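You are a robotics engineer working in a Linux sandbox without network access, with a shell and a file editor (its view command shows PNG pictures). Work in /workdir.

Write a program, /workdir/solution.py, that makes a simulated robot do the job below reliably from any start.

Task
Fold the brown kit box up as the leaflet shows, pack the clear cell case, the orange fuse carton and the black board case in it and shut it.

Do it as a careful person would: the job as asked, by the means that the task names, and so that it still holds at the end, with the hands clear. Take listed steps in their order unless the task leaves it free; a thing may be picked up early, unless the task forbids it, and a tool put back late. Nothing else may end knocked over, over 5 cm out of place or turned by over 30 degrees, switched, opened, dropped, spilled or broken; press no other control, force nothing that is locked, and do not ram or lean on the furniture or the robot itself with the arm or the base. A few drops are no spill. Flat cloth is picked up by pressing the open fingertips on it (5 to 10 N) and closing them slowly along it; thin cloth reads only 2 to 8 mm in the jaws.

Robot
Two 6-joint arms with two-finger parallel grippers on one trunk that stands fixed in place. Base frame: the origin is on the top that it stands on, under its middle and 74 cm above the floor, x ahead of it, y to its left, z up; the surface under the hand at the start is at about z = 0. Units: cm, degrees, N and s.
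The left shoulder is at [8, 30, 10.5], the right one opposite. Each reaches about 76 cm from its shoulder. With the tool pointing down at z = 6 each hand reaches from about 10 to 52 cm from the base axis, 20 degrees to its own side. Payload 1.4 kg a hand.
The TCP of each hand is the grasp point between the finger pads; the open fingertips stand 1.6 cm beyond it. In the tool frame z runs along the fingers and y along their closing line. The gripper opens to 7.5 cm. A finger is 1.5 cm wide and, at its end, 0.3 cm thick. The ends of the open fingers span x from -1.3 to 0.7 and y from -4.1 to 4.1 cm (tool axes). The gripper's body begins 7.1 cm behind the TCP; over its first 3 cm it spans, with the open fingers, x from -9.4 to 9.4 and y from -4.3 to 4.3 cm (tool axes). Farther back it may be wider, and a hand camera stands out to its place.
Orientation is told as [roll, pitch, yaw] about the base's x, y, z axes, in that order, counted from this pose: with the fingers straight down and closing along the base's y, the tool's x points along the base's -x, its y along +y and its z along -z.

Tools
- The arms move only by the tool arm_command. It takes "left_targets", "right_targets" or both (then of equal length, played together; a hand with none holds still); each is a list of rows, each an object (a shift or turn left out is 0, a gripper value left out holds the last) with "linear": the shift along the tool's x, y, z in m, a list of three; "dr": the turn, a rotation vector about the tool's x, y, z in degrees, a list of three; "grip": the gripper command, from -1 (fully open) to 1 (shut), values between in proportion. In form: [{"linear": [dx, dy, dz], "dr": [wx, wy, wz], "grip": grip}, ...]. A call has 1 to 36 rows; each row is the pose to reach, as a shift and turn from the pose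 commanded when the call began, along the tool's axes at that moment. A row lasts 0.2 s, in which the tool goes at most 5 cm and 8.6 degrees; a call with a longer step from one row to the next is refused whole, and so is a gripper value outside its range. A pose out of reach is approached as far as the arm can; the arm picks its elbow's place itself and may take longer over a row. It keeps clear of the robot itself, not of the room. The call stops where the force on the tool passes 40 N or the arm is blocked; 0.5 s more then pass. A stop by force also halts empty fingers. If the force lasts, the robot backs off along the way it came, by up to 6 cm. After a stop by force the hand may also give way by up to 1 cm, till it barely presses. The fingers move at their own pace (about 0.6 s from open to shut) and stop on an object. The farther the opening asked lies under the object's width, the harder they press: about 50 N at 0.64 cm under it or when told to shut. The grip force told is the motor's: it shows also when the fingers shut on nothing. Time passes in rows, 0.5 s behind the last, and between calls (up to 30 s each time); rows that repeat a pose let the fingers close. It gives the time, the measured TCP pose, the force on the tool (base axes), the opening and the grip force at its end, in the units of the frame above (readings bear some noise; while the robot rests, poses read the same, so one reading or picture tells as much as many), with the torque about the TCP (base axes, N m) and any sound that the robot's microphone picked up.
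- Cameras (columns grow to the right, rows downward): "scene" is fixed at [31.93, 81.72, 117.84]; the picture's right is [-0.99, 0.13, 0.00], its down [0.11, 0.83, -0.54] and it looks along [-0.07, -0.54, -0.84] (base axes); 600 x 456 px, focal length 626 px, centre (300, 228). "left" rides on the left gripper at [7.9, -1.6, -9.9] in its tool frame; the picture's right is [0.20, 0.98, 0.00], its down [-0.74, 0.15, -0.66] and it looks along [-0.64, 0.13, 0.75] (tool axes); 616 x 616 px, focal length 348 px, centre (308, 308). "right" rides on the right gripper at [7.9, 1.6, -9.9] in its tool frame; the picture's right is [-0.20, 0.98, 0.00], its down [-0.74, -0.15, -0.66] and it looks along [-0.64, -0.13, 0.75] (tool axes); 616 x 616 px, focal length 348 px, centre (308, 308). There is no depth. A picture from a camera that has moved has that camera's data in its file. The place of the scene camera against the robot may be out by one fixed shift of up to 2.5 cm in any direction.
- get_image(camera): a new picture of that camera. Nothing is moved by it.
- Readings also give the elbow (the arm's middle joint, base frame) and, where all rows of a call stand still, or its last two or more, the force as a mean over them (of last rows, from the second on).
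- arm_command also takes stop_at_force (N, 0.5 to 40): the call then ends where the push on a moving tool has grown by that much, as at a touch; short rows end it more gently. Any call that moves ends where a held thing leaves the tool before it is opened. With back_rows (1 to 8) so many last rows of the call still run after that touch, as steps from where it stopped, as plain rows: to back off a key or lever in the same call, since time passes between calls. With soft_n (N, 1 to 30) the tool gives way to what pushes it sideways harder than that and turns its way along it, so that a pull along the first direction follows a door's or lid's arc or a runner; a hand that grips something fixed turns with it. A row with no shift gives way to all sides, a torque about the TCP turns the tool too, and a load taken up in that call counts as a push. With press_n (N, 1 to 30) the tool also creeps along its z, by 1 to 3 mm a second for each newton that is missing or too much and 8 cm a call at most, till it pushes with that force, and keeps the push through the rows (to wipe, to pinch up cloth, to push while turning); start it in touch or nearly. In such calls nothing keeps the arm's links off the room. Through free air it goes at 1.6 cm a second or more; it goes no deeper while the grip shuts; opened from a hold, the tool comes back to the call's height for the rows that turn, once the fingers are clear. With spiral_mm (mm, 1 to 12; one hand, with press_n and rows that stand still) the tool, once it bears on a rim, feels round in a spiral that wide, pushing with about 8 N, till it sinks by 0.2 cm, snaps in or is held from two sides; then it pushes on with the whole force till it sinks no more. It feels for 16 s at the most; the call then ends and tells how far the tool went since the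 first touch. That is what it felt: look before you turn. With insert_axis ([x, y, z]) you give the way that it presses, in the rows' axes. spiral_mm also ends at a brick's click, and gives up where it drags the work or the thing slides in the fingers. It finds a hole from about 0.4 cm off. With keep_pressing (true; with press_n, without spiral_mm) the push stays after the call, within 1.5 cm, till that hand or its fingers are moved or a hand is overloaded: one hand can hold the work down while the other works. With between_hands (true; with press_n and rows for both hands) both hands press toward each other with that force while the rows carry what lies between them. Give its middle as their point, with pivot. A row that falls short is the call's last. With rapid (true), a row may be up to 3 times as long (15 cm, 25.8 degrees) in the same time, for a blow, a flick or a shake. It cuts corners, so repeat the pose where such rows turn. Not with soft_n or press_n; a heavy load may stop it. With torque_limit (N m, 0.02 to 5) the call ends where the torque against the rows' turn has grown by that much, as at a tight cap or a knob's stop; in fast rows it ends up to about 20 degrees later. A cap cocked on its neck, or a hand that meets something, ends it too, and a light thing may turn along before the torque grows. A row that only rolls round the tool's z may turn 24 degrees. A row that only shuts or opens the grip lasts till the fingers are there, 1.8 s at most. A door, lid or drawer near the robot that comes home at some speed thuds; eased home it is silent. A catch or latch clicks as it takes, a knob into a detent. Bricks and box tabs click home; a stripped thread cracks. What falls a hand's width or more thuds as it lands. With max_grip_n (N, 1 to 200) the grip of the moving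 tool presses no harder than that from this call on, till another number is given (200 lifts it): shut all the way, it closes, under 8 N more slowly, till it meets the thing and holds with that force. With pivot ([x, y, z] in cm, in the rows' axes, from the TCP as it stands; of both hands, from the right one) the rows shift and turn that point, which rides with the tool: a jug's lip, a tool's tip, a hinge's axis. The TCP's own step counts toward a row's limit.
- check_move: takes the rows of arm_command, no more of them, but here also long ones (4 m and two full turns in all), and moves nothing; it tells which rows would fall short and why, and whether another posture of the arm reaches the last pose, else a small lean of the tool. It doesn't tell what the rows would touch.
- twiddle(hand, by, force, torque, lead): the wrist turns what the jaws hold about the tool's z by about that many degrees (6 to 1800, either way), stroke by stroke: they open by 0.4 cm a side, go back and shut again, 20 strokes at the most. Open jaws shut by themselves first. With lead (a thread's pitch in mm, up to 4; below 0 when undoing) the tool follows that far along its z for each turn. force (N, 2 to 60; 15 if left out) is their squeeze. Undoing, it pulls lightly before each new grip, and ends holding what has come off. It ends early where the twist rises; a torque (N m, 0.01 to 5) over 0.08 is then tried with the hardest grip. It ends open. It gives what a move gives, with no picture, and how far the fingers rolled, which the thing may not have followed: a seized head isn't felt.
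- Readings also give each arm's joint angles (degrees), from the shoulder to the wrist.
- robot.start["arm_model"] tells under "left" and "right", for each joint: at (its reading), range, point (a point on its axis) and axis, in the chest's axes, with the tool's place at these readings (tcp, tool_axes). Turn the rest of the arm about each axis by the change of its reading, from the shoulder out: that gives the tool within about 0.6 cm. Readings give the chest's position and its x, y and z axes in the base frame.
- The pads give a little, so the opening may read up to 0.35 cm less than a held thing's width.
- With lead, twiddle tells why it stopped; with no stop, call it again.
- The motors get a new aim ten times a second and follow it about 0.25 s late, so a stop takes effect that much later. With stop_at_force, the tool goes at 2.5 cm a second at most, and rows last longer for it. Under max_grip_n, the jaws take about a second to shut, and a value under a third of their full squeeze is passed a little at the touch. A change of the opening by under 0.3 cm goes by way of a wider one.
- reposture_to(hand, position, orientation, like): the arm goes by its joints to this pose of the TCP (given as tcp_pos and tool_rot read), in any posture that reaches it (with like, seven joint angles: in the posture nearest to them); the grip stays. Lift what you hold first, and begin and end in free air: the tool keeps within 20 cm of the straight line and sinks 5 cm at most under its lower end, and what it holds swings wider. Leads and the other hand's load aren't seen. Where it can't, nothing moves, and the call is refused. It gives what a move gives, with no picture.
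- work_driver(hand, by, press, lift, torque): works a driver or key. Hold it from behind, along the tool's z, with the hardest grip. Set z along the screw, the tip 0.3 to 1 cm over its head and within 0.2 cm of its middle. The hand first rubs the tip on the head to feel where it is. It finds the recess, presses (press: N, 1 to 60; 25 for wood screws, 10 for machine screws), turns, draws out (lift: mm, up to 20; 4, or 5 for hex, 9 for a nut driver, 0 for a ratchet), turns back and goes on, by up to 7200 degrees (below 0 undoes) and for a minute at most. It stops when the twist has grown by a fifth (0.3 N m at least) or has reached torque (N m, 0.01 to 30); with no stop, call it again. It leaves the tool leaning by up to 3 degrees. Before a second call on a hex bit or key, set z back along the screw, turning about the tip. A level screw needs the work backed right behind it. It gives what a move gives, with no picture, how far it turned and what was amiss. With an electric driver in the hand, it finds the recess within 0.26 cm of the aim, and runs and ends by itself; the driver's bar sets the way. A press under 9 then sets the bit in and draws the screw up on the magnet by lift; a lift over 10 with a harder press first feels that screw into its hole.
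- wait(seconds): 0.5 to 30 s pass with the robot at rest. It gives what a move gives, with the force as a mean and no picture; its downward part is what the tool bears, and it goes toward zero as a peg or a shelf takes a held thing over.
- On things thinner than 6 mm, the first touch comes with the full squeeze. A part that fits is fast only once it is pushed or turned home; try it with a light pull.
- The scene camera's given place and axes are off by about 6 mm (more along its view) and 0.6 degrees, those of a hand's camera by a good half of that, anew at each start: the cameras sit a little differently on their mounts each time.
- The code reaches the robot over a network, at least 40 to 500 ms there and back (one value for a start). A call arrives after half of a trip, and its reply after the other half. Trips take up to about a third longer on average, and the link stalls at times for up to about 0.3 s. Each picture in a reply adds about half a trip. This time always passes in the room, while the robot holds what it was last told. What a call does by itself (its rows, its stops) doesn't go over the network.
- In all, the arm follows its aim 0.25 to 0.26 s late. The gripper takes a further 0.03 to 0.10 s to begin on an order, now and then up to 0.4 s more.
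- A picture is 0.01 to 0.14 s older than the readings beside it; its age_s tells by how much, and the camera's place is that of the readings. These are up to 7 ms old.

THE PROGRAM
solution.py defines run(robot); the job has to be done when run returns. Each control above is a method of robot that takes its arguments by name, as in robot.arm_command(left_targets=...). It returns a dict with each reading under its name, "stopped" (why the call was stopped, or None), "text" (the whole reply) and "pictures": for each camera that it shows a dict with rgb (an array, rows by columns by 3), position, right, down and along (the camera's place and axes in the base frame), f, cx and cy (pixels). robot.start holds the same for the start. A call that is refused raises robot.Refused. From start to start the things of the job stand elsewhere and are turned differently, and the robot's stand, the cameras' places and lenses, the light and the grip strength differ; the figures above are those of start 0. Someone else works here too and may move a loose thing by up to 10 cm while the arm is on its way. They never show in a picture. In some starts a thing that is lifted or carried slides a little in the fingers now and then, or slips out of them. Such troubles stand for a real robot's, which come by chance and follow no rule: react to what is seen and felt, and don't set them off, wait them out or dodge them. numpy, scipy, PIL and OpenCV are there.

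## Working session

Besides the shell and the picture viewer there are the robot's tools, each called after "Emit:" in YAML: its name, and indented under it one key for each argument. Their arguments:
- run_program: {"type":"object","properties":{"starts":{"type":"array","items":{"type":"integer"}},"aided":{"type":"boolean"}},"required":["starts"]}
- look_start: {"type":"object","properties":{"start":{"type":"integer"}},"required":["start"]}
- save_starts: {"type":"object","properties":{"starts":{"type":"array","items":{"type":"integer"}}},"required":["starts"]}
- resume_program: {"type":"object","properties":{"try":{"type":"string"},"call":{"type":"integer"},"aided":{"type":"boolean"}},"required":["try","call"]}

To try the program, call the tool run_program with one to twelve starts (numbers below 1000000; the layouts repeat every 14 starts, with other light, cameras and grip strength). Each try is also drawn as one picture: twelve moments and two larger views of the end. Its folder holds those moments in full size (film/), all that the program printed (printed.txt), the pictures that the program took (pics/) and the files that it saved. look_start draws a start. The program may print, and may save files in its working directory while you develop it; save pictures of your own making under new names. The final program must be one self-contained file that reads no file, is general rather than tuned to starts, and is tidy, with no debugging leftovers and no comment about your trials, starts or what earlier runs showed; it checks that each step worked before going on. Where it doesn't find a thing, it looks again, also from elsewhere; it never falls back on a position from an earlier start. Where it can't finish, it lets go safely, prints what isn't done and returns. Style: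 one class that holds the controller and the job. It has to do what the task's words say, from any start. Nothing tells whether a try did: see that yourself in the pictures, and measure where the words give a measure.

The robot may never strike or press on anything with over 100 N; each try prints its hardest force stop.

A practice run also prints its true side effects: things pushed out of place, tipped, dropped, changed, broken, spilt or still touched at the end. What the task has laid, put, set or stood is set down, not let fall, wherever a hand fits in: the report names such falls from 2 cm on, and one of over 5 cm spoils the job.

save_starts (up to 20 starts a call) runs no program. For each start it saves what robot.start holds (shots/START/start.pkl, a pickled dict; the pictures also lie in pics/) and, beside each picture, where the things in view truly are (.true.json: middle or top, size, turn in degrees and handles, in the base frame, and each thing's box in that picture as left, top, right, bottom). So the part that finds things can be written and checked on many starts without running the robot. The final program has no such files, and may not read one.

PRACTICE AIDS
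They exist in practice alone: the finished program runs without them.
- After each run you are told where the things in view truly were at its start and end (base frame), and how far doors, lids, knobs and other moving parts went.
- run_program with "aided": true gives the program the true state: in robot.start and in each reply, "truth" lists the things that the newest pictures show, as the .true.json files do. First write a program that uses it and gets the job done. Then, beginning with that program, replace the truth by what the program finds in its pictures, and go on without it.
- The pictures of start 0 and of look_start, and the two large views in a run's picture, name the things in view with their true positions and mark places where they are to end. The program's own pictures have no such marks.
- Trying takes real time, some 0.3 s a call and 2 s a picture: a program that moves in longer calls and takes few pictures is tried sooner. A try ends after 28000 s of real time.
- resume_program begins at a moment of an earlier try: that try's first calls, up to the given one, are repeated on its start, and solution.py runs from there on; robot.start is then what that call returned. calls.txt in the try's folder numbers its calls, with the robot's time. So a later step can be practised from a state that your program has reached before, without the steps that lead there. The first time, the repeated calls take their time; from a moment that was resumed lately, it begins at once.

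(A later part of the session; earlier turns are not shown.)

```bash
cd /workdir; cat src/10_motion.py src/20_plans.py
```

```text
class BoxPacker:
    """Moves the two arms, looks through the cameras and does the job."""

    def __init__(self, robot):
        self.robot = robot
        self.readings = robot.start
        self.errors = {hand: np.zeros(24) for hand in HANDS}
        self.sent = {hand: self.read_angles(hand) for hand in HANDS}
        self.wanted = dict(self.sent)
        self.trailing = {hand: np.zeros(6) for hand in HANDS}
        self.aim = {hand: self.here(hand) for hand in HANDS}
        self.random = np.random.default_rng(0)
        self.blocks = []
        self.pose = None
        self.folds = {}
        self.items = {}

    # ------------------------------------------------------------ where the hands are
    def read_angles(self, hand):
        """The joint angles, taken from the finer readings of the TCP."""
        axes = Rotation.from_euler('xyz', self.readings[hand + '_tool_rot'], degrees=True).as_matrix() @ DOWN
        return joint_angles(hand, vec(*self.readings[hand + '_tcp_pos']), axes)[0]

    def tool(self, hand, q, errors=None):
        """True place of the TCP and true tool axes at joint readings q."""
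        e = self.errors[hand] if errors is None else errors
        p, R = links(hand, q + e[:6] + e[6:12] * weight_torques(hand, q))
        stand, foot = spin(e[12:15]), vec(6, 30 * SIDE[hand], 6.4)
        return (p[..., 5, :] - foot) @ stand.T + foot + e[15:18], stand @ R[..., 5, :, :] @ spin(e[18:21])

    def angles(self, hand, tip, axes):
        """Joint readings at which the fingertips truly have this pose, and how far that is within reach."""
        e = self.errors[hand]
        stand, foot = spin(e[12:15]), vec(6, 30 * SIDE[hand], 6.4)
        q, reach = joint_angles(hand, (tip - axes @ TIP - foot - e[15:18]) @ stand + foot,
                                stand.T @ axes @ spin(-e[18:21]))
        return q - e[:6] - e[6:12] * weight_torques(hand, q - e[:6]), reach

    def way_at(self, hand, q, width):
        tcp, axes = self.tool(hand, q)
        return Way(tcp + axes @ TIP, axes, width)

    def here(self, hand):
        return self.way_at(hand, self.read_angles(hand), min(self.readings[hand + '_gripper_width'], OPEN))

    def strain(self, hand, q, rows):
        """Degrees by which the soft joints must be led past q to exert the rows' forces."""
        p, R = links(hand, q)
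        contact = TIP + (rows.finger * rows.width / 2)[..., None] * Y
        point = p[..., 5, :] + apply(R[..., 5, :, :], contact)
        return np.degrees(joint_torques(hand, p, R, point, rows.force) / STIFFNESS)

    # ------------------------------------------------------------ room to move
    def room(self, hand, q, width, points=None):
        """Least gap of an arm to the table, the trunk, its own base, the fixed things and some points."""
        middle, radius = balls(hand, q, width), BALLS[:, 4]
        body, own = self.body_room(hand, middle), slice(WRIST, -4)
        gap = np.minimum(body, (middle[..., own, 2] - radius[own]).min(-1))
        for normals, offsets in self.blocks:
            gap = np.minimum(gap, ((middle[..., 4:, :] @ normals.T - offsets).max(-1) - radius[4:]).min(-1))
        if points is not None and len(points):
            gap = np.minimum(gap, gaps(middle[..., WRIST:, :], radius[WRIST:], points, np.zeros(len(points))))
        return gap

    @staticmethod
    def body_room(hand, middle):
        radius, height = BALLS[:, 4], middle[..., 2]
        trunk = np.hypot(middle[..., 0] - .3 + .28 * np.maximum(height - 11, 0), middle[..., 1]) - radius
        base = np.minimum(gaps(middle[..., WRIST + 1:, :], radius[WRIST + 1:], middle[..., :5, :], radius[:5]),
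                          gaps(middle[..., WRIST + 1:, :], radius[WRIST + 1:], FEET, np.full(len(FEET), 4.3)))
        return np.minimum((trunk - np.interp(height, (4.5, 12.5), (6, 2.5))).min(-1), base - .5)

    def rate(self, hand, rows, points=None):
        """How much room (cm) the rows leave, and the arm's balls at them, both as it stands and as it is led."""
        q, reach = self.angles(hand, rows.tip, rows.axes)
        led = q + self.strain(hand, q, rows)
        true = q + self.errors[hand][:6]
        margin = np.minimum(np.minimum(led, q) - LIMITS[0], LIMITS[1] - np.maximum(led, q)).min(-1) / 3
        stiff = (np.minimum(q[..., 2], led[..., 2]) - 25) / 3
        led_balls = balls(hand, led, rows.width)
        ahead = np.linalg.norm(links(hand, led)[0][..., 5, :] - links(hand, q)[0][..., 5, :], axis=-1)
        room = np.min([margin, stiff, reach * 5, 14 - ahead, self.room(hand, true, rows.width, points),
                       self.body_room(hand, led_balls)], 0)
        return room, np.stack([balls(hand, true, rows.width), led_balls])

    def other_arm(self, hand):
        other = OTHER[hand]
        width = self.aim[other].width
        return np.vstack([balls(other, self.wanted[other], width), balls(other, self.sent[other], width)])

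    # ------------------------------------------------------------ moving
    def send(self, paths, **options):
        """Plays lists of (joint angles, opening) for one or both hands; tells whether all rows ran."""
        poses = {}
        for hand, (q, width) in paths.items():
            q, width = np.vstack([self.sent[hand], np.clip(q, LIMITS[0] + .7, LIMITS[1] - .7)]), np.r_[width[0], width]
            p, R = links(hand, q)
            steps = np.linalg.norm(np.diff(p[:, 5], axis=0), axis=1) / 4.2
            turns = np.linalg.norm(spin_of(inverse(R[:-1, 5]) @ R[1:, 5]), axis=1) / 7.5
            counts = np.ceil(np.maximum(np.maximum(steps, turns), .1)).astype(int)
            at = np.concatenate([k + np.arange(1, n + 1) / n for k, n in enumerate(counts)])
            poses[hand] = np.array([np.interp(at, np.arange(len(q)), column) for column in (*q.T, width)]).T
        length = max(map(len, poses.values()))
        for first in range(0, length, 36):
            targets, last = {}, {}
            for hand, rows in poses.items():
                rows = rows[np.minimum(np.arange(first, min(first + 36, length)), len(rows) - 1)]
                p0, R0 = (x[5] for x in links(hand, self.sent[hand]))
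                p, R = (x[:, 5] for x in links(hand, rows[:, :6]))
                grips = np.clip(1 - 2 * rows[:, 6] / OPEN, -1, 1)
                targets[hand + '_targets'] = [{'linear': list(map(float, shift)), 'dr': list(map(float, turn)), 'grip': float(grip)}
                                              for shift, turn, grip in zip((p - p0) @ R0 / 100, spin_of(R0.T @ R), grips)]
                last[hand] = rows[-1, :6]
            self.readings = self.robot.arm_command(**targets, **options)
            if self.readings['stopped'] or 'out of reach' in self.readings['text']:
                for hand in poses:
                    self.sent[hand] = self.wanted[hand] = self.read_angles(hand)
                    self.aim[hand] = self.here(hand)
                return False
            self.sent.update(last)
        return True

    def lead(self, hand, q):
        """The joint aims that bring the joints to q against their friction."""
        aims = []
        for row in q:
            self.trailing[hand] = np.clip(self.trailing[hand] + (row - self.wanted[hand]) / .15, -1, 1)
            self.wanted[hand] = row
            aims.append(row + self.trailing[hand] * FRICTION)
        return np.array(aims)

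    def move(self, ways, step=2., **options):
        """Takes the fingertips of one or both hands along ways in the robot's frame."""
        paths = {}
        for hand, list_ in ways.items():
            rows = between(self.aim[hand], list_, step)
            self.aim[hand], rows = rows[-1], stacked(rows)
            q = self.angles(hand, rows.tip, rows.axes)[0]
            paths[hand] = self.lead(hand, q) + self.strain(hand, q, rows), rows.width
        return self.send(paths, **options)

    def work(self, ways, step=2., **options):
        """The same for ways in the box frame."""
        return self.move({hand: placed(list_, self.pose) for hand, list_ in ways.items()}, step, **options)

    def lag(self, hand, push):
        """How many cm the fingertips trail their aim along a push, and how many cm they give to each newton of it."""
        aim, q = self.aim[hand]._replace(force=push), self.wanted[hand]
        give = links(hand, q + self.strain(hand, q, stacked([aim]))[0])[0][5] - links(hand, q)[0][5]
        return (aim.tip - self.here(hand).tip) @ push, give @ push * 1.1

    def follow(self, hand, ways, most, step=1., slack=SLACK, patience=1):
        """Pushes something along ways in the box frame, with as much more or less force as keeps the fingers on them."""
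        extra = 0.
        for way in between(self.aim[hand], placed(ways, self.pose), step, newtons=30):
            newtons = np.linalg.norm(way.force)
            push = way.force / max(newtons, 1e-6)
            for _ in range(patience):
                extra = np.clip(extra, -newtons, most - newtons)
                self.move({hand: [way._replace(force=push * (newtons + extra))]}, .5)
                if not newtons:
                    break
                behind, give = self.lag(hand, push)
                extra += .8 * (behind + slack) / give
                if behind + slack < .35:
                    break

    def rise(self, hand, height, width=None):
        """Eases off and takes the fingertips straight up."""
        now = self.aim[hand]._replace(force=0 * Z)
        up = now._replace(tip=vec(now.tip[0], now.tip[1], max(height, now.tip[2])))
        return self.move({hand: [now, up] + ([] if width is None else [up._replace(width=width)])})

    def pause(self, seconds):
        self.readings = self.robot.wait(seconds=seconds)

    def obstacles(self, but=None):
        """Points on the standing parts of the box and on the things to pack."""
        points = [item_points(name, pose) for name, pose in self.items.items() if name != but]
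        if self.pose is not None and but != 'box':
            points.append(box_points(self.pose, self.folds))
        points = np.vstack([np.zeros((0, 3))] + points)
        return points[points[:, 2] > .8]

    def route(self, hand, goal, width):
        """Joint angles that lead to the goal through free air, or None."""
        other, points, start = self.other_arm(hand), self.obstacles(), self.wanted[hand]

        def free_room(q):
            true = q + self.errors[hand][:6]
            middle = balls(hand, true, width)
            return np.min([self.room(hand, true, width, points), middle[:, -2:, 2].min(1) - 2,
                           gaps(middle, BALLS[:, 4], other, np.tile(BALLS[:, 4], 2)) - 1], 0)

        def line(a, b):
            return np.linspace(a, b, int(np.abs((b - a) * SWING).max() / 2.5) + 2)[1:]

        def free_part(q):
            near = np.min([ends[k] - .3 + np.abs((q - end) * SWING).max(1) / 15 for k, end in enumerate((start, goal))], 0)
            return np.argmin(np.r_[free_room(q) > np.minimum(1.5, near), False])

        def grow(tree, toward):
            nearest = min(tree, key=lambda branch: np.abs((branch[-1] - toward) * SWING).sum())
            q = line(nearest[-1], toward)
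            count = free_part(q)
            count = count if count == len(q) else count - 2
            if count > 0:
                tree.append(nearest + [q[count - 1]])
            return count == len(q)

        if (goal < LIMITS[0]).any() or (goal > LIMITS[1]).any():
            return None
        ends, trees = free_room(np.array([start, goal])), ([[start]], [[goal]])
        met = grow(trees[0], goal)
        for attempt in range(1500):
            if met:
                break
            first, second = trees[attempt % 2], trees[1 - attempt % 2]
            toward = first[self.random.integers(len(first))][-1] + self.random.normal(size=6) * 12 / SWING - vec(0, 8, 0, 0, 0, 0)
            grow(first, np.clip(toward, LIMITS[0] + vec(5, 35, 25, 5, 20, 3), LIMITS[1] - vec(5, 5, 15, 3, 20, 3)))
            met = grow(second, first[-1][-1])
        if not met:
            return None
        corners, path = trees[0][-1] + trees[1][-1][::-1], [start]
        while len(corners) > 1:
            reach = next((k for k in range(len(corners) - 1, 1, -1)
                          if free_part(line(corners[0], corners[k])) == len(line(corners[0], corners[k]))), 1)
            path.extend(line(corners[0], corners[reach]))
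            corners = corners[reach:]
        return np.array(path[1:])

    def travel(self, hand, way):
        """Takes a hand to a pose in the robot's frame by any free route."""
        goal = self.angles(hand, way.tip, way.axes)[0]
        q = self.route(hand, goal, max(way.width, self.aim[hand].width))
        if q is None:
            raise Trouble(f'the {hand} arm has no free way')
        self.aim[hand] = way._replace(force=0 * Z)
        if not self.send({hand: (self.lead(hand, q[::-2][::-1]), np.full(len(q[::2]), way.width))}):
            raise Trouble(f'the {hand} arm was stopped on its way')

    def settle(self, hand):
        """Gives the arm its place anew in so many words, for all other moves only count from the last."""
        q = self.wanted[hand] + np.where(self.wanted[hand] > LIMITS.mean(0), -2, 2)
        p, R = links(hand, q)
        angles = Rotation.from_matrix(R[5] @ DOWN).as_euler('xyz', degrees=True)
        self.readings = self.robot.reposture_to(hand=hand, position=p[5].tolist(), orientation=angles.tolist(),
                                                like=np.insert(q, 2, 0).tolist())
        self.sent[hand] = self.wanted[hand] = q
        self.aim[hand] = self.way_at(hand, q, self.aim[hand].width)

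    def park(self, hand, needed=None):
        """Folds an arm up over its base, turned away from the places that are needed, unless it is clear of them."""
        def gap(q):
            return gaps(balls(hand, q, OPEN)[2:], BALLS[2:, 4], needed, np.full(len(needed), 4.))

        q = PARKED
        if needed is not None:
            if gap(self.wanted[hand]) > 3 and self.aim[hand].tip[2] > 3:
                return
            q = max((PARKED + vec(turn, 0, 0, 0, 0, 0) for turn in (0, -30, 30, -60, -90)),
                    key=lambda q: min(gap(q), self.room(hand, q, OPEN), 3))
        self.travel(hand, self.way_at(hand, q, self.aim[hand].width))

    # ------------------------------------------------------------ choosing hands and postures
    def hold_rooms(self, hand, pose, hold):
        """The room that each way of a hold leaves, and the arm's balls at it."""
        R, t = frame_of(pose)
        rows = hold.ways._replace(tip=hold.ways.tip @ R.T + t, axes=R @ hold.ways.axes, force=hold.ways.force @ R.T)
        q, reach = joint_angles(hand, rows.tip - rows.axes @ TIP, rows.axes)
        usable = np.flatnonzero((np.minimum(q - LIMITS[0], LIMITS[1] - q).min(1) > 0) & (reach > 0))
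        rows = Way(*(field[usable] for field in rows))
        room, arm = self.rate(hand, rows)
        good = np.flatnonzero(room > -.5)
        usable, room, arm, rows = usable[good], room[good], arm[:, good], Way(*(field[good] for field in rows))
        room = np.minimum(room, self.rate(hand, rows._replace(tip=rows.tip + HOVER, force=0 * rows.force))[0])
        if len(hold.card):
            room = np.minimum(room, gaps(arm[0, :, 1:-4], BALLS[1:-4, 4], hold.card @ R.T + t, np.full(len(hold.card), -.4)))
        return usable, room, arm

    def best_plan(self, pose, options):
        """Of (stages, holds) options, the one with most room: room, hand, stages and a way for each hold."""
        R, t = frame_of(pose)
        rated = []
        for stages, holds_ in options:
            rows = stacked(placed(sum(stages.values(), []), pose))
            for hand in HANDS:
                room, arm = self.rate(hand, rows)
                rated.append((min(room.min(), 2 + room.min() / 50), hand, stages, holds_, arm))
        best, known = (-1., None, None, None), {}
        for room, hand, stages, holds_, arm in sorted(rated, key=lambda r: -r[0])[:10]:
            if room <= best[0] + .1:
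                break
            card, chosen = holds_[0].card @ R.T + t, []
            if len(card):
                room = min(room, gaps(arm[0, :, 1:WRIST + 3], BALLS[1:WRIST + 3, 4], card, np.zeros(len(card))).min())
            names = np.repeat(list(stages), [len(ways) for ways in stages.values()])
            for hold in holds_:
                if (id(hold), hand) not in known:
                    known[id(hold), hand] = self.hold_rooms(OTHER[hand], pose, hold)
                usable, held, holder = known[id(hold), hand]
                good = np.flatnonzero(held > best[0])
                if room <= best[0] or not len(good):
                    break
                busy = arm[:, np.isin(names, hold.stages or names)][:, ::-2]
                radii = np.tile(BALLS[2:, 4], busy.shape[1])
                apart = np.min([gaps(holder[k, good, 2:], BALLS[2:, 4], busy[k, :, 2:].reshape(-1, 3), radii) for k in (0, 1)], 0)
                scores = np.minimum(np.minimum(held[good], apart - 1), 2) - 1.5 * (1 + hold.ways.axes[usable[good], 2, 2])
                room = min(room, scores.max())
                chosen.append(Way(*(field[usable[good[scores.argmax()]]] for field in hold.ways)))
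            if room > best[0] and len(chosen) == len(holds_):
                best = room, hand, stages, chosen
        return best

    def reach_room(self, hand, ways, poses, needed):
        """The room that ways in the box frame leave at each pose of the box; -9 where it is less than needed."""
        room, alive = np.full(len(poses), 9.), np.arange(len(poses))
        keys = [ways[k] for k in np.unique(np.linspace(0, len(ways) - 1, 10).round().astype(int))]
        for way in keys[::3]:
            rows = riding(way, poses[alive])
            q, reach = joint_angles(hand, rows.tip - rows.axes @ TIP, rows.axes)
            q = q - self.errors[hand][:6]
            alive = alive[(np.minimum(q - LIMITS[0], LIMITS[1] - q).min(1) > 1) & (reach > 0)]
        for way in keys[::2] + keys[1::2]:
            if len(alive):
                room[alive] = np.minimum(room[alive], self.rate(hand, riding(way, poses[alive]))[0])
                alive = alive[room[alive] > needed]
        return np.where(np.isin(np.arange(len(poses)), alive), room, -9)

    def station(self, options):
        """A pose of the box, not far from its present one, at which one of the options has good room."""
        poses = np.array(list(product(np.arange(14., 39, 2), np.arange(-24., 27, 3), np.arange(-180., 180, 15))))
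        costs = np.linalg.norm((poses - self.pose)[:, :2], axis=1) / 50 + np.abs(wrap(poses[:, 2] - self.pose[2])) / 250
        order, best = np.argsort(costs), (-9., None)
        card, things = box_points((0, 0, 0), self.folds)[::2], self.obstacles('box') * vec(1, 1, 0)
        for part in np.array_split(order, 6):
            if best[0] > 1.8 - costs[part[0]]:
                break
            part = part[self.table_room(card, poses[part], things) > 1.2]
            rooms = np.array([np.max([self.reach_room(hand, sum(stages.values(), []), poses[part], .6) for hand in HANDS], 0)
                              for stages, _ in options])
            hopes = np.minimum(rooms.max(0), 2) - costs[part]
            for _ in range(12):
                if not len(part) or hopes.max() < best[0] + .1:
                    break
                k = hopes.argmax()
                room = self.best_plan(poses[part[k]], [options[i] for i in np.flatnonzero(rooms[:, k] > 0)])[0]
                best = max(best, (room - costs[part[k]], poses[part[k]]), key=lambda b: b[0])
                apart = np.abs(wrap(poses[part] - poses[part[k]]) / vec(5, 5, 20)).max(1)
                hopes -= np.where(apart == 0, 9, np.clip(1.8 - room, .1, 1) * np.maximum(1.5 - apart, 0))
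        return best[1]

    def options(self, step):
        """The ways in which a step may be done, each with the ways of holding the box meanwhile."""
        def hold(ways, *changes, stages=None):
            card = np.vstack([box_points((0, 0, 0), {**self.folds, **change}) for change in changes or [{step: 0}]])
            return Hold(stacked(ways), card[card[:, 2] > 1.5], stages)

        side, found = SIDE.get(step.split()[0]), []
        rising = [{'back': angle, 'lid': 0} for angle in (50, 90)]
        if step.endswith('side'):
            push = -side * Y
            for spot in (-3, 0, 3):
                hinge = PANELS[step].hinge + spot * X
                held = hold(holds([hinge + span * push for span in (10.5, 13.5, 16.5)], 27, -5 * push))
                found += [({**prise_ways(hinge, push, 3.88, 16, f), **crease_ways(hinge, push, 3.88, 152, f)}, [held]) for f in (1, -1)]
        elif step.endswith('ear'):
            end = -1 if 'front' in step else 1
            held = hold(holds([(-end * 2, -side * 4), (-end * 2, side * 3), (-9, 0), (13, 4), (13, -4), (19, 0)], 12))
            found = [(ear_ways(side, end, lean, toward, heel), [held])
                     for lean, toward in ((12, 10), (16, 10), (20, -25), (20, 45), (26, 10), (28, -35), (28, 55))
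                     for heel in ((65, 85), (35, 85), (0, 85), (-45, 90), (65, 130))]
        elif step == 'front':
            held = hold(holds([(2, -3), (2, 3), (3.5, 0)], 20, -2 * X))
            found = [({**chain_ways(vec(-6.4, .6 * f, .15), X, 8.15, f, (14, 32, 50, 70, 90)), **roll_ways(.6 * f, f)}, [held])
                     for f in (1, -1)]
        elif step.endswith(('wing', 'flap')):
            angle, newtons, spots, spans = (152, 4.5, (-1.2, 1.2), (6, 8.5, 11)) if side else (106, 6., (-3, 0, 3), (5, 6.5))
            push = -PANELS[step].outward
            for spot in spots:
                hinge = PANELS[step].hinge + spot * np.cross(push, Z)
                held = hold(holds([hinge + span * push for span in spans], 25, -3 * push), {'back': 0, 'lid': 0, step: 0})
                found += [(ramp_ways(hinge, push, 3.04, angle, newtons, roll, sway), [held])
                          for roll in (-90, 0, 90) for sway in (-18, 0, 18)]
        elif step == 'back':
            held = hold(holds([(-1.5, -4), (-1.5, 4), (1, -4), (1, 4)], 16), *rising, {'back': 90, 'lid': 12})
            found = [(back_ways(3 * s, roll * s, sway * s), [held]) for s in (1, -1) for roll in (-90, 0) for sway in (20, 34)]
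        elif step == 'shut':
            for size, slot in list(ITEMS.values())[::2]:
                y = -4.5 * np.sign(slot)
                held = hold(holds([(-2.5, 1.2 * slot)], 12, height=size[2] + CARD), *rising, {'back': 90, 'lid': 41}, stages=['behind', 'draw'])
                backed = hold(stoppers(y), {'back': 90, 'lid': 64}, stages=['fold', 'tuck'])
                found += [(shut_ways(y, f, sway, start), [held, backed]) for f, sway, start in product((1, -1), (-30, -15, 0, 15, 30), (12, 0, -20))]
        return [option for option in found if option[0]]

    def tip_plan(self, pose, folds, end, angle):
        """Room, hand, ways and the places swept for tipping the box by a side, so that the table bends a crease."""
        R, t = frame_of(pose)
        card = box_points((0, 0, 0), folds)
        raised, angles = card[card[:, 0] * end < 6.4], np.linspace(0, angle, 6)
        swept = [(raised @ T.T + shift) @ R.T + t for T, shift in (tipped(end, a) for a in angles)]
        best = (-9., None, None, None)
        for side, closing, lean in product((1, -1), (1, -1), (0, 12, 24, 36)):
            grip = side_grip(side, 0, closing, -end * lean)
            grip = side_grip(side, end * (4.7 - (finger_end(2.4) @ grip.axes[0] * end).max()), closing, -end * lean)
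            held = [Way(T @ grip.tip + shift, T @ grip.axes, 0., -3 * Z * (a > 0)) for a in angles for T, shift in [tipped(end, a)]]
            stages = {'down': [grip._replace(tip=grip.tip + 4.5 * Z), grip], 'tip': held}
            for hand in HANDS:
                room, arm = self.rate(hand, stacked(placed(stages['down'] + held, pose)))
                if room.min() > best[0]:
                    room = min(room.min(), *(gaps(middle[1:FINGERS], BALLS[1:FINGERS, 4], points, np.zeros(len(points)))
                                             for middle, points in zip(arm[0, 3:], swept[1:])))
                    score = min(room, 2) - .15 * (4.7 - end * grip.tip[0])
                    if score > best[0]:
                        best = score, hand, stages, np.vstack(swept + list(arm[0]))
        return best
```

```bash
cd /workdir; cat src/40_shift.py dev/tail.py; cat dev/build.sh; cat dev/dry.py dev/load.py
```

```text
    # ------------------------------------------------------------ moving the box and the things about
    def table_room(self, shape, poses, points):
        """Least gap, at each pose, between a thing's points and the trunk, the arms' bases, fixed things and points."""
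        world = shape @ inverse(about(Z, poses[:, 2])) + (poses * vec(1, 1, 0))[:, None]
        gap = np.hypot(world[..., 0], world[..., 1]) - 5.5
        bases = np.hypot(world[..., 0] - 6, np.maximum(np.abs(np.abs(world[..., 1]) - 30) - 6, 0)) - 4.5
        gap = np.where(shape[:, 2] > .8, np.minimum(gap, bases), gap)
        for normals, offsets in self.blocks:
            gap = np.minimum(gap, (world @ normals.T - offsets).max(-1))
        gap = gap.min(1)
        if len(points):
            gap = np.minimum(gap, gaps(world, np.zeros(len(shape)), points, np.zeros(len(points))) - .7)
        return gap

    def box_route(self, goal):
        """Poses that take the box to a goal with as much room as can be had on a short way."""
        shape, start = box_points((0, 0, 0), self.folds)[::2], self.pose
        things = self.obstacles('box') * vec(1, 1, 0)
        ends = self.table_room(shape, np.array([start, goal]), things)
        turn, best = wrap(goal[2] - start[2]), (-np.inf, None)
        for attempt in range(300):
            end = vec(goal[0], goal[1], start[2] + turn - (360 * np.sign(turn) if abs(turn) > 130 and attempt % 2 else 0))
            stops = [start + (end - start) * self.random.random() + self.random.normal(size=3) * vec(6, 6, 15)
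                     for _ in range(0 if attempt < 2 else 1 + attempt % 3 // 2)]
            poses = glide([start, *sorted(stops, key=lambda p: abs(p[2] - start[2])), end], 5)
            gone = np.arange(len(poses))
            needed = np.minimum(2.5, np.minimum(ends[0] + .2 * gone, ends[1] + .2 * gone[::-1]))
            score = 25 * min((self.table_room(shape, poses[::2], things) - needed[::2]).min(), 0) - len(poses)
            if score > best[0]:
                best = score, poses
            if attempt == 1 and best[0] == -len(best[1]):
                break
        return best[1]

    def box_grips(self):
        """Ways to take hold of the box: a standing side between the jaws, or else two fingertips on flat card."""
        standing = [SIDE[hand] for hand in HANDS if self.folds.get(hand + ' side', 0) > 55]
        if standing:
            return [Way(vec(0, 9.3 * side, 1.7), about(Y, lean) @ tool_axes(-Z, closing * Y), 3.5)
                    for side in standing for closing in (1, -1) for lean in (0, 20, -20, 35, -35)]
        places = [(vec(x, y, CARD), X) for x, y in ((0, 11), (0, -11), (17, 10.2), (17, -10.2))]
        places += [(vec(x, 0, CARD), Y) for x in (-12.7, -8.3, 8.3, 23.5)]
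        if self.folds.get('back', 0) + self.folds.get('lid', 0) > 4:
            places = [(place, line) for place, line in places if place[0] < 6]
        return [Way(place, about(line, lean) @ tool_axes(-Z, closing * line), OPEN, -9 * Z)
                for place, line in places for closing in (1, -1) for lean in (0, 20, -20)]

    def shift_box(self, goal):
        """Slides the box over the table to a pose, taking hold as often as it needs."""
        for _ in range(12):
            if np.linalg.norm((self.pose - goal)[:2]) < 1.2 and abs(wrap(self.pose[2] - goal[2])) < 3.5:
                return
            poses, best = self.box_route(goal), (0, None, None, None)
            for hand in HANDS:
                for grip in self.box_grips():
                    room = self.rate(hand, riding(grip, poses))[0]
                    room[0] = min(room[0], self.rate(hand, riding(grip._replace(tip=grip.tip + 5 * Z), poses[:1]))[0][0])
                    count = np.argmin(np.r_[room, 0] > .7)
                    sure = 1 if grip.tip[1] else .5
                    score = sure * count + min(room[:count].min(), 3) / 2 - 10 * (1 + grip.axes[2, 2]) if count > 1 else 0
                    if score > best[0]:
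                        best = score, hand, grip, poses[:count]
            if best[1] is None:
                raise Trouble('no hand can move the box')
            self.slide(*best[1:])
        raise Trouble('the box does not get to its place')

    def slide(self, hand, grip, poses):
        pinch = not grip.force.any()
        above = grip._replace(tip=grip.tip + 5 * Z, force=0 * Z)
        self.clear_away(OTHER[hand])
        self.travel(hand, placed([above], self.pose)[0])
        if not self.box_is_there(hand):
            return
        held = grip._replace(width=0.) if pinch else grip
        self.work({hand: [grip._replace(force=0 * Z), held, held]}, 1.5, max_grip_n=30)
        poses, lead = poses - poses[0] + self.pose, np.zeros(3)
        for part in [poses[k:k + 4] for k in range(1, len(poses), 4)] + [poses[-1:]] * (0 if pinch else 2):
            if not self.move({hand: [placed([held], pose + lead)[0] for pose in part]}, 1.5):
                break
            self.pose = pose_held(self.here(hand), grip)
            lead = np.clip(lead + .8 * wrap(part[-1] - self.pose), -vec(4, 4, 12), vec(4, 4, 12))
        self.work({hand: [held, grip._replace(force=0 * Z), grip._replace(force=0 * Z), above]})
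        self.find_box(hand)

    def item_grips(self, name, pose, points):
        """The room that each hand, way of closing and lean has for taking a thing at a pose."""
        size = ITEMS[name].size
        grips = [Way(Z * max(.9, size[2] - 1.6), about(Y, lean) @ tool_axes(-Z, closing * Y), size[1] + 1)
                 for closing in (1, -1) for lean in (-26, -13, 0, 13, 26)]
        rows = stacked(placed(grips + [grip._replace(tip=grip.tip + 5.5 * Z) for grip in grips], pose))
        return grips, np.array([self.rate(hand, rows, points)[0].reshape(2, -1).min(0) for hand in HANDS])

    def carry_plan(self, name, goal):
        """The hand, the grip, and the poses and heights on the way that take a thing to a goal, or None."""
        start, points = self.items[name], self.obstacles(name)
        tall, shape = points[points[:, 2] > 4.6], item_points(name, (0, 0, 0)) + 4 * Z
        grips, at_start = self.item_grips(name, start, tall)
        choices = []
        for turn in wrap(goal[2] - start[2]) + vec(0, 180, -180):
            end = vec(goal[0], goal[1], start[2] + turn)
            rooms = np.minimum(at_start, self.item_grips(name, end, tall)[1])
            choices += [(min(rooms[h, k], 2) + 6 * (-1 - grips[k].axes[2, 2]) - abs(turn) / 300, HANDS[h], grips[k], end)
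                        for h, k in np.argwhere(rooms > .6)]
        choices.sort(key=lambda choice: -choice[0])
        for attempt in range(120 * bool(choices)):
            _, hand, grip, end = choices[attempt % min(len(choices), 6)]
            stops = round_the_base(hand, start, end) + self.random.normal(size=3) * (attempt // 6) * vec(.5, .5, 1.5)
            poses = glide([start, *stops, end], 0, 2, 8)
            heights = np.interp(self.table_room(shape * vec(1, 1, 0), poses, points * vec(1, 1, 0)), (3, 7), (5, 2))
            rows = riding(grip, poses)
            if self.table_room(shape, poses, tall).min() > .8 and \
                    self.rate(hand, rows._replace(tip=rows.tip + heights[:, None] * Z), tall)[0].min() > .5:
                return hand, grip, poses, heights
        return None

    def carry(self, name, goal, floor=0., spread_=3.):
        """Picks a thing up and sets it down at a goal; tells whether it was still in the jaws there."""
        plan = self.carry_plan(name, goal)
        if plan is None:
            raise Trouble(f'no hand can carry the {name}')
        hand, grip, poses, heights = plan

        def at(pose, height, width):
            return placed([grip._replace(tip=grip.tip + height * Z, width=width)], pose)[0]

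        self.clear_away(OTHER[hand])
        self.travel(hand, at(poses[0], 5.5, OPEN))
        self.move({hand: [at(poses[0], 1, OPEN), at(poses[0], .4, OPEN), at(poses[0], 0, OPEN)]})
        self.move({hand: [at(poses[0], 0, 0)] * 2}, max_grip_n=25)
        self.move({hand: [at(pose, height, 0) for pose, height in zip(poses, heights)] + [at(poses[-1], floor + 1, 0)] * 2}, 2.5)
        self.move({hand: [at(poses[-1], floor, 0)]}, .3)
        width = ITEMS[name].size[1] + spread_
        self.move({hand: [at(poses[-1], floor, width)] * 2 + [at(poses[-1], 5.5, width)]})
        self.items[name] = poses[-1]

    def clear_away(self, hand):
        if np.abs(self.wanted[hand] - PARKED).max() > 5:
            self.park(hand)


import pickle, time, os
DRY=os.getcwd()=='/tmp/dry'
np.set_printoptions(precision=1,suppress=True,linewidth=170)
TN={'left side':'left side','right side':'right side','front wall':'front','wall top':'rim','inner wall':'inner','back wall':'back','lid':'lid','lid flap':'flap','left lid wing':'left wing','right lid wing':'right wing',**{f'{a} {b} ear':f'{a} {b} ear' for a in HANDS for b in ('front','back')}}
def short(n): return ''.join(w[0] for w in n.split()).upper() if ' ' in n else n
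class Spy:
    def __init__(s,r,g): s.r=r; s.g=g; s.start=r.start; s.Refused=r.Refused; s.n=0; s.truth={}; s.note(r.start)
    def note(s,o):
        s.time=o.get('time_s',getattr(s,'time',0))
        for t in o.get('truth') or []: s.truth[t['name']]=t
    def __getattr__(s,k):
        def f(**kw):
            s.n+=1; o=getattr(s.r,k)(**kw); s.note(o)
            if k in('arm_command','wait','reposture_to'):
                extra=[l for l in o['text'].split('\n') if l and not l.startswith(('time_s','left_','right_','chest','left joints allow','right joints allow'))]
                if extra or o['stopped']: s.g.log('    !',o['stopped'],[e[:200] for e in extra])
            return o
        return f
class Dev(BoxPacker):
    def __init__(s,robot):
        s.strict=True; s.logf=open('log.txt','w'); super().__init__(Spy(robot,s))
    def log(s,*a): print(f'#{s.robot.n} t{s.robot.time:.0f}',*a,file=s.logf,flush=True)
    def send(s,paths,**kw):
        ok=super().send(paths,**kw)
        if not ok and s.strict: s.log('FAILED',{h:(p[0][0],p[0][-1]) for h,p in paths.items()},s.tl()); s.st('after',*paths); raise Trouble('move failed')
        return ok
    def lag(s,h,push):
        b,c=super().lag(h,push)
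        if DRY: return -SLACK,c
        if s.__dict__.get('chatty'): s.st(f'  f{np.linalg.norm(s.aim[h].force):.1f} lag{b:.1f}',h)
        return b,c
    def cal9(s):
        for h in HANDS:
            x=pickle.load(open(f'/workdir/dev/cal9_{h}.pkl','rb'))['x']; e=s.errors[h]
            e[:6]=x[:6]; e[6:12]=x[12:18]; e[12:15]=x[30:33]; e[15:18]=x[33:36]/5; e[18:21]=x[24:27]; s.aim[h]=s.here(h)
    def tfolds(s): return {TN[n[14:]]:t['now'] for n,t in s.robot.truth.items() if 'now' in t and n[14:] in TN}
    def tpose(s):
        t=s.robot.truth['brown kit box']; return vec(t['centre'][0],t['centre'][1],wrap(t['yaw']+90))
    def cheat(s,pic=True):
        if pic: s.robot.get_image(camera='scene')
        s.pose=s.tpose(); s.folds=s.tfolds()
    def tl(s):
        t=s.robot.truth.get('brown kit box')
        if not t: return ''
        return s.changed()+f" box{s.tpose()}"+(f" tilt{t['tilt']} z{t['centre'][2]}" if t['tilt'] or t['centre'][2]>.25 else '')
    def changed(s):
        now=s.tfolds(); old=s.__dict__.setdefault('seen',{}); out=[]
            if abs(v-old.get(k,0))>1.5: out.append(f'{short(k)}={v:.0f}'); old[k]=v
        return ' '.join(out)
    def st(s,tag,*hands):
        R,t=frame_of(s.pose); out=[]
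        for h in hands:
            w=s.here(h); out.append(f"{h[0]} {R.T@(w.tip-t)} e{R.T@(w.tip-s.aim[h].tip)} F{(R.T@vec(*s.readings[h+'_ft_force'])).round(0)} w{w.width:.1f}")
        s.log(tag,*out,'|',s.tl())
    def shot(s,c,name):
        P=s.robot.get_image(camera=c)['pictures'][c]; cv2.imwrite(name+'.png',P['rgb'][::-1,::-1,::-1] if c!='scene' else P['rgb'][...,::-1])
    # stand-ins for the eyes
    def cheat_all(s):
        s.cheat(); T=s.robot.truth
        s.items={n:vec(*T[n]['centre'][:2],T[n]['yaw']+90) for n in ITEMS if n in T}
        s.blocks=[block(T[n]['centre'],T[n]['yaw'],T[n]['size'],sl) for n,sl in (('leaflet',22),('parts bin',0)) if n in T]
    def box_is_there(s,hand): return True
    def find_box(s,hand):
        want=s.pose
        if not DRY: s.cheat(False)
        s.log('found',hand,'wanted',want,'is',s.pose)
    def slide(s,hand,grip,poses):
        s.log('slide',hand,grip.tip,grip.axes[:,2],len(poses)); super().slide(hand,grip,poses)
    def begin(s):
        s.cal9(); s.cheat_all()
        for h in HANDS:
            if np.abs(s.wanted[h]-PARKED).max()>6 and s.robot.time>5:
                w=s.aim[h]; s.wanted[h]=s.angles(h,vec(w.tip[0],w.tip[1],max(w.tip[2],7)),w.axes)[0]; s.settle(h)
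        for h in HANDS:
            if np.abs(s.wanted[h]-PARKED).max()>6: s.rise(h,10 if s.robot.time<5 else 6.5); s.park(h)
            s.settle(h)
    def go(s,step):
        O=s.options(step)
        if s.best_plan(s.pose,O)[0]>.7: return
        p=s.station(O); s.log('STATION',step,p); s.shift_box(p)
    def take(s,step,press=True):
        room,hand,stages,s.holds=s.best_plan(s.pose,s.options(step)); hold=s.holds[0]
        w=next(iter(stages.values()))[0]; s.log('PLAN',step,round(room,1),hand,w.tip,w.finger,'hold',hold.tip,hold.axes[:,2])
        o=OTHER[hand]; s.clear_away(hand); s.hold=hold
        if press:
            up=hold._replace(tip=hold.tip+HOVER,force=0*Z); s.travel(o,placed([up],s.pose)[0])
            s.work({o:[up._replace(tip=hold.tip+Z),hold._replace(force=0*Z),hold]},1.2); s.st('hold',o)
            s.travel(hand,placed([w],s.pose)[0])
        return hand,o,stages
    def see(s,tag,*h):
        if not DRY: s.robot.get_image(camera='scene')
        s.st(tag,*h)
    def slipped(s,h):
        f=s.aim[h].force*vec(1,1,0); return not DRY and (s.here(h).tip-s.aim[h].tip)@unit(f)>2.2
    def lift(s,h,S,gain):
        s.work({h:S['down']},1.5); s.work({h:S['bite']},.5); s.st('bite',h); base=s.here(h).tip[2]; more=0; last=-9
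        H=np.array([w.tip[2] for w in S['lift']])
        for k in range(8):
            if s.slipped(h): return False
            up=s.here(h).tip[2]-base if not DRY else k*.4
            if up>gain*H[-1]: return True
            more+=1.2*(up<last+.2); last=up
            w=S['lift'][min(np.searchsorted(H,up+.45),len(H)-1)]
            s.work({h:[w._replace(force=w.force+more*Z)]},.25); s.st(f'lift {more:.1f}',h)
        return False
    def prise(s,h,S):
        bent=False
        for k in range(5):
            ok=s.lift(h,S,.55 if bent else .65)
            if ok and bent: return
            if ok: bent=True; s.see('top',h); s.pause(2.5)
            s.work({h:S['let go'][(0 if ok else 1):]},1.5); s.see('let go',h)
        raise Trouble('prise')
    def done(s,hand,**folds):
        s.rise(OTHER[hand],6.5); s.park(hand); s.park(OTHER[hand])
        if DRY: s.folds.update(folds)
        else: s.cheat()
        s.log('DONE',s.tl())
    def crease(s,h,S,t,most=14):
        o=OTHER[h]
        s.follow(h,S['sweep'],most); s.st('sweep',h); s.pause(t/2); s.st('held',h); s.pause(t/2); s.st('held',h); s.work({h:S['back']},1); s.st('back',h)
    def tip(s,end,angle,t):
        room,h,S,need=s.tip_plan(s.pose,s.folds,end,angle); s.log('TIP',round(room,1),h,S['down'][1].tip,S['down'][1].axes[:,2])
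        s.park(OTHER[h],need); s.travel(h,placed(S['down'],s.pose)[0]); s.work({h:S['down'][1:]}); s.work({h:S['tip'][:1]*2},max_grip_n=200); s.st('pinch',h)
        s.work({h:S['tip']}); s.st('tipped',h); s.pause(t); s.work({h:S['tip'][::-1]}); s.st('down',h); s.work({h:S['down'][::-1]}); 
        if not DRY: s.cheat()
        s.log('DONE',s.tl())
def guarded(f):
    def run(robot):
        try: f(robot)
        except Trouble as e: print('TROUBLE',e); open('log.txt','a').write(f'TROUBLE {e}\n')
    return run
def ramp(g,step):
    h,o,S=g.take(step,False); H=g.hold; up=H._replace(tip=H.tip+HOVER+2.5*Z,force=0*Z)
    g.travel(o,placed([up],g.pose)[0]); g.work({o:[up._replace(tip=H.tip+HOVER)]})
    g.travel(h,placed(S['under'],g.pose)[0]); g.work({h:S['under'][1:]},1.2)
    g.see('under',h)
    g.work({o:[H._replace(force=0*Z),H]},.8); g.see('pressed',h,o)
    g.follow(h,S['sweep'][:4],9); g.see('half',h); g.follow(h,S['sweep'][4:],16,1.,.7,3); g.see('swept',h); g.pause(6 if 'wing' in step else 4); g.work({h:S['back']},1); g.st('back',h)
    g.done(h,**{step:75 if step=='flap' else 91})
def lid_up(g):
    h,o,S=g.take('back'); g.work({h:S['under'][1:]}); g.work({h:S['raise'][:4]},1.2); g.see('raise',h); g.work({h:S['raise'][4:]},1.2); g.see('raised',h,o); g.pause(5)
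    g.work({h:S['back']},1.5); g.done(h,back=47)
def pack(g):
    for n,it in ITEMS.items():
        if 'board' in n: g.carry(n,vec(31,-38,-15))
        R,t=frame_of(g.pose); g.carry(n,vec(*(R@vec(0,it.slot,0)+t)[:2],g.pose[2]),.3,.8); g.see('packed '+n)
        if not DRY: T=g.robot.truth[n]; g.log('   at',R.T@(vec(*T['centre'])-t),wrap(T['yaw']+90-g.pose[2]))
    for h in HANDS: g.clear_away(h)
    g.items={}
def shut(g):
    h,o,S=g.take('shut'); g.work({h:S['behind'][1:]}); g.work({h:S['draw']},1.); g.see('drawn',h,o)
    H,B=g.holds; g.work({o:[H._replace(force=0*Z),H._replace(force=0*Z,tip=H.tip+2*Z-H.axes[:,2]),H._replace(force=0*Z,tip=H.tip+3*Z-2*H.axes[:,2]-3.5*X)]})
    g.see('left',h); g.folds.update(back=90,lid=41); g.park(o); g.follow(h,S['swing'],8,1.5,.5,3); g.chatty=False; g.see('swung',h); g.folds.update(lid=64)
    if not DRY and g.tfolds()['lid']+g.tfolds()['back']<142: raise Trouble('lid blocked')
    free=B._replace(force=0*Z); up=free._replace(tip=B.tip+HOVER+X); g.travel(o,placed([up],g.pose)[0]); g.work({o:[free._replace(tip=B.tip+X),free]},.6); g.st('stopper',o)
    g.work({h:S['cradle']},.4); g.see('cradle',h)
    for k,w in enumerate(S['fold']+S['tuck']+S['press']):
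        g.work({h:[w],o:[B if k<5 else free]},.4); g.see(f'tuck {k}',h,o)
        if k in (1,4,6,8): g.shot(h,f'tuck{k}')
    g.work({o:[up]}); g.pause(5); g.rise(h,9); g.shot(h,'shut'); g.st('off',h); g.pause(10); g.park(h); g.park(o); g.see('end')
#!/bin/bash
# build.sh [experiment.py]: with an experiment, adds the dev tail
cd /workdir
if [ -n "$1" ]; then cat src/[0-8]*.py dev/tail.py "$1" > solution.py; else cat src/*.py > solution.py; fi
python3 -c "import ast;ast.parse(open('solution.py').read())"
"""dry run of solution.py on a purely kinematic stand-in: python3 dev/dry.py START"""
import sys,os,pickle,json,glob,runpy,numpy as np
from scipy.spatial.transform import Rotation as Rot
D=np.diag([-1.,1,-1])
class Fake:
    class Refused(Exception): pass
    def __init__(s,k):
        s.start=pickle.load(open(f'/workdir/shots/{k}/start.pkl','rb')); s.o={k:v for k,v in s.start.items()}
        T={}
        for f in glob.glob(f'/workdir/shots/{k}/pics/*.true.json'):
            J=json.load(open(f))
            for t in (J if isinstance(J,list) else J['things']): T[t['name']]=t
        s.start['truth']=s.o['truth']=list(T.values()); s.o['stopped']=None; s.o['text']=''; s.dry=True
    def arm_command(s,**kw):
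        for h in ('left','right'):
            rows=kw.get(h+'_targets')
            if not rows: continue
            assert len(rows)<=36
            p=np.array(s.o[h+'_tcp_pos']); R=Rot.from_euler('xyz',s.o[h+'_tool_rot'],degrees=True).as_matrix()@D
            L=np.array([[0,0,0]]+[r['linear'] for r in rows])*100; assert np.linalg.norm(np.diff(L,axis=0),axis=1).max()<5,'step'
            A=Rot.from_rotvec([[0,0,0]]+[r['dr'] for r in rows],degrees=True); assert (A[:-1].inv()*A[1:]).magnitude().max()<np.radians(8.6),'turn'
            s.o[h+'_tcp_pos']=list(p+R@L[-1]); s.o[h+'_tool_rot']=list(Rot.from_matrix(R@A[-1].as_matrix()@D).as_euler('xyz',degrees=True))
            s.o[h+'_gripper_width']=(1-rows[-1]['grip'])*3.75; n=len(rows)
        s.o['time_s']+=.2*n+.5
        return dict(s.o)
    def reposture_to(s,hand,position,orientation,like=None): s.o[hand+'_tcp_pos']=position; s.o[hand+'_tool_rot']=orientation; return dict(s.o)
    def wait(s,seconds): s.o['time_s']+=seconds; return dict(s.o)
    def get_image(s,camera): return dict(s.o)
    def check_move(s,**kw): return dict(s.o)
os.makedirs('/tmp/dry',exist_ok=True); os.chdir('/tmp/dry')
runpy.run_path('/workdir/solution.py')['run'](Fake(int(sys.argv[1])))
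import glob,pickle,json,time,sys
for _f in [None]:
    _src=''.join(open(f).read() for f in sorted(glob.glob('/workdir/src/*.py')))
    exec(compile(_src,'/workdir/build.py','exec')); open('/workdir/build.py','w').write(_src)
np.set_printoptions(precision=2,suppress=True,linewidth=170)
class Fake:
    def __init__(s,k): s.start=pickle.load(open(f'/workdir/shots/{k}/start.pkl','rb'))
def truths(k):
    T={}
    for f in glob.glob(f'/workdir/shots/{k}/pics/*.true.json'):
        J=json.load(open(f))
        for t in (J if isinstance(J,list) else J['things']): T[t['name']]=t
    return T
def blocks_of(T):
    B=[]
    if 'leaflet' in T: t=T['leaflet']; B.append(block(t['centre'],t['yaw'],t['size'],22))
    if 'parts bin' in T: t=T['parts bin']; B.append(block(t['centre'],t['yaw'],t['size']))
    return B
```

```bash
cd /workdir; for f in e9 e10 e11 e15 e17; do echo "#### $f"; cat exp/$f.py; done; ls exp
```

```text
#### e9
@guarded
def run(robot):
    g=Dev(robot); g.begin()
    if DRY: g.pose=vec(23.7,12.5,168); g.folds={'left side':82,'right side':80}; g.items={}
    for step in ('left side','right side'):
        O=g.options; g.options=lambda s:[({'on':[st['sweep'][0]._replace(force=0*Z,tip=st['sweep'][0].tip+4*Z),st['sweep'][0]._replace(force=0*Z,tip=st['sweep'][0].tip+.5*Z)],'sweep':[w._replace(force=w.force*min(1,.05+k*k/16)) for k,w in enumerate(st['sweep'][1:])],'back':st['back']},hold) for st,hold in O(s)]
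        h,o,S=g.take(step); g.options=O; g.work({h:S['on']}); g.chatty=step=='left side'; g.crease(h,S,7); g.done(h,**{step:90})
        if g.folds[step]<86: raise Trouble('side')
    def ear(step):
        h,o,S=g.take(step); g.work({h:S['down']}); g.work({h:S['sweep']},.6); g.st('sweep',h); g.pause(5); g.work({h:S['back']},1); g.done(h,**{step:90})
        if g.folds[step]<70: raise Trouble('ear')
    g.shift_box(vec(24,12,140))
    ear('left back ear'); ear('left front ear')
    g.shift_box(vec(21,15,90))
    ear('right back ear'); ear('right front ear')
    g.shift_box(vec(21,4,90))
    g.tip(-1,28,3)
    for h in HANDS: g.clear_away(h)
    g.log('TIPPED')
    h,o,S=g.take('front'); g.strict=False
    g.work({h:S['under']+S['raise']},1.)
    g.work({h:S['pinch']},max_grip_n=30)
    g.work({h:S['bend']},.7); g.st('bend',h); g.pause(2)
    g.work({h:S['behind']}); g.st('behind',h)
    for w in S['roll']: g.work({h:[w]},.7); g.st('roll',h)
    g.chatty=True; g.follow(h,S['tuck']+S['home'],17,.6)
    g.pause(2); g.st('home',h)
    g.work({h:S['off'][:1]*2}); g.st('open',h); g.pause(2); g.st('open',h)
#### e10
@guarded
def run(robot):
    g=Dev(robot); g.begin()
    if DRY: g.pose=vec(21.1,15,91); g.folds={'left side':83,'right side':89,'left front ear':90,'left back ear':90}; g.items={}
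    def ear(step):
        h,o,S=g.take(step); g.work({h:S['down']}); g.work({h:S['sweep'][:4]},.6); g.st('sweep',h); g.work({h:S['sweep'][4:]},.6); g.st('sweep',h); g.pause(5); g.work({h:S['back']},1); g.st('back',h)
        if 'front' in step: g.work({h:S['square']},1); g.st('square',h)
        g.done(h,**{step:90})
        if g.folds[step]<70: raise Trouble('ear')
    g.shift_box(vec(21,9,90)); ear('right back ear')
    g.shift_box(vec(24,14,125)); ear('right front ear')
    g.shift_box(vec(21,4,90))
    g.tip(-1,28,3)
    for h in HANDS: g.clear_away(h)
    g.log('TIPPED')
    h,o,S=g.take('front'); g.strict=False
    g.work({h:S['under']+S['raise']},1.)
    g.work({h:S['pinch']},max_grip_n=30)
    g.work({h:S['bend']},.7); g.st('bend',h); g.pause(2)
    g.work({h:S['behind']}); g.st('behind',h)
    for w in S['roll']: g.work({h:[w]},.7); g.st('roll',h)
    g.chatty=True; g.follow(h,S['tuck']+S['home'],17,.6)
    g.pause(2); g.st('home',h)
    g.work({h:S['off'][:1]*2}); g.st('open',h); g.pause(2); g.st('open',h)
#### e11
@guarded
def run(robot):
    g=Dev(robot); g.begin()
    if DRY: g.pose=vec(21.3,4,89); g.folds={'left side':90,'right side':90,'front':12,**{f'{a} {b} ear':90 for a in HANDS for b in ('front','back')}}; g.items={}
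    h,o,S=g.take('front'); g.strict=False
    g.work({h:S['under']+S['raise']},1.)
    g.work({h:S['pinch']},max_grip_n=30)
    g.work({h:S['bend']},.7); g.pause(2)
    g.work({h:S['behind']})
    g.work({h:S['roll']},.7); g.st('roll',h)
    g.follow(h,S['tuck']+S['home'][:1],12,.6); g.st('tucked',h)
    f=S['home'][0].finger; y=S['home'][0].tip[1]
    def P(x,z,fx,fz,w=4.,tilt=7): return pad(vec(x,y,z),-X,f,tilt,w,vec(fx,0,fz))
    def T(tag):
        g.st(tag,h)
        if DRY: return
        R,t=frame_of(g.tpose()); I=g.robot.truth['brown kit box inner wall']; F=g.tfolds()
        g.log('     ',[F[k] for k in('front','rim','inner')],[(R.T@(vec(*p)-t)).round(2).tolist() for p in (I['pivot'],I['handles'][0])])
    T('start')
    g.pause(2)
    g.work({h:[P(-4.6,1.2,-7,0,2.4,4)]*2},.5); T('near')
    g.work({h:[P(-5.5,1.2,0,0,1.1,0)._replace(width=0.)]*4},.5,max_grip_n=200); T('grip')
    g.work({h:[P(-5.5,1.2,0,0,1.1,-6)._replace(width=0.)]*2},.5); T('grip -6'); g.pause(3); T('waited')
    for a in (0,7,14,20,26):
        g.work({h:[P(-5.5,1.1,0,-5,1.1+.03*a,a)._replace(width=0.)]*2},.5); T(f'roll {a}'); g.log('   tilt',np.degrees(np.arcsin(g.here(h).axes[:,2]@heading(g.pose[2]))))
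    g.pause(3); T('waited')
    g.work({h:[P(-5.,1.2,0,0,3,10)]*3},.5); T('open'); g.pause(2); T('open')
#### e15
@guarded
def run(robot):
    g=Dev(robot); g.begin()
    if DRY: g.pose=vec(21.3,4,89); g.folds={'left side':90,'right side':90,'front':90,'rim':85,'inner':95,**{f'{a} {b} ear':90 for a in HANDS for b in ('front','back')}}; g.items={}
    g.tip(1,35,4)
    if DRY: g.folds['back']=15
    for step in ('left wing','right wing','flap'):
        g.go(step); g.see('at'); g.cheat(False) if not DRY else 0
        ramp(g,step)
        if not DRY and 'wing' in step and g.folds[step]<84: ramp(g,step)
        if not DRY and 'wing' in step and g.folds[step]<84: raise Trouble('wing')
    g.go('back'); g.see('at'); g.cheat(False) if not DRY else 0
    lid_up(g)
    g.shift_box(vec(24,-6,55)); g.see('at'); g.cheat(False) if not DRY else 0
    g.log('PACK')
    if DRY: g.items={n:p for n,p in zip(ITEMS,(vec(21.6,-48.1,120),vec(31.6,-42.1,-90),vec(10.8,-47.2,128)))}
    pack(g); g.cheat() if not DRY else 0
    g.go('shut'); g.see('at'); g.cheat(False) if not DRY else 0
    g.strict=False; shut(g)
#### e17
@guarded
def run(robot):
    g=Dev(robot); g.begin()
    known={'left wing':102,'right wing':98,'flap':66,'left side':90,'right side':90,'front':90,'rim':85,'inner':95,**{f'{a} {b} ear':90 for a in HANDS for b in ('front','back')},'back':47}
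    if DRY: g.pose=vec(24,-6,60); g.folds={}
    g.items={}
    g.tfolds=lambda old=g.tfolds: {**known,**old()}
    g.folds={**known,**g.folds}
    g.strict=False; shut(g)
e1.py
e10.py
e11.py
e12.py
e13.py
e14.py
e15.py
e16.py
e17.py
e2.py
e3.py
e4.py
e5.py
e6.py
e7.py
e8.py
e9.py
```

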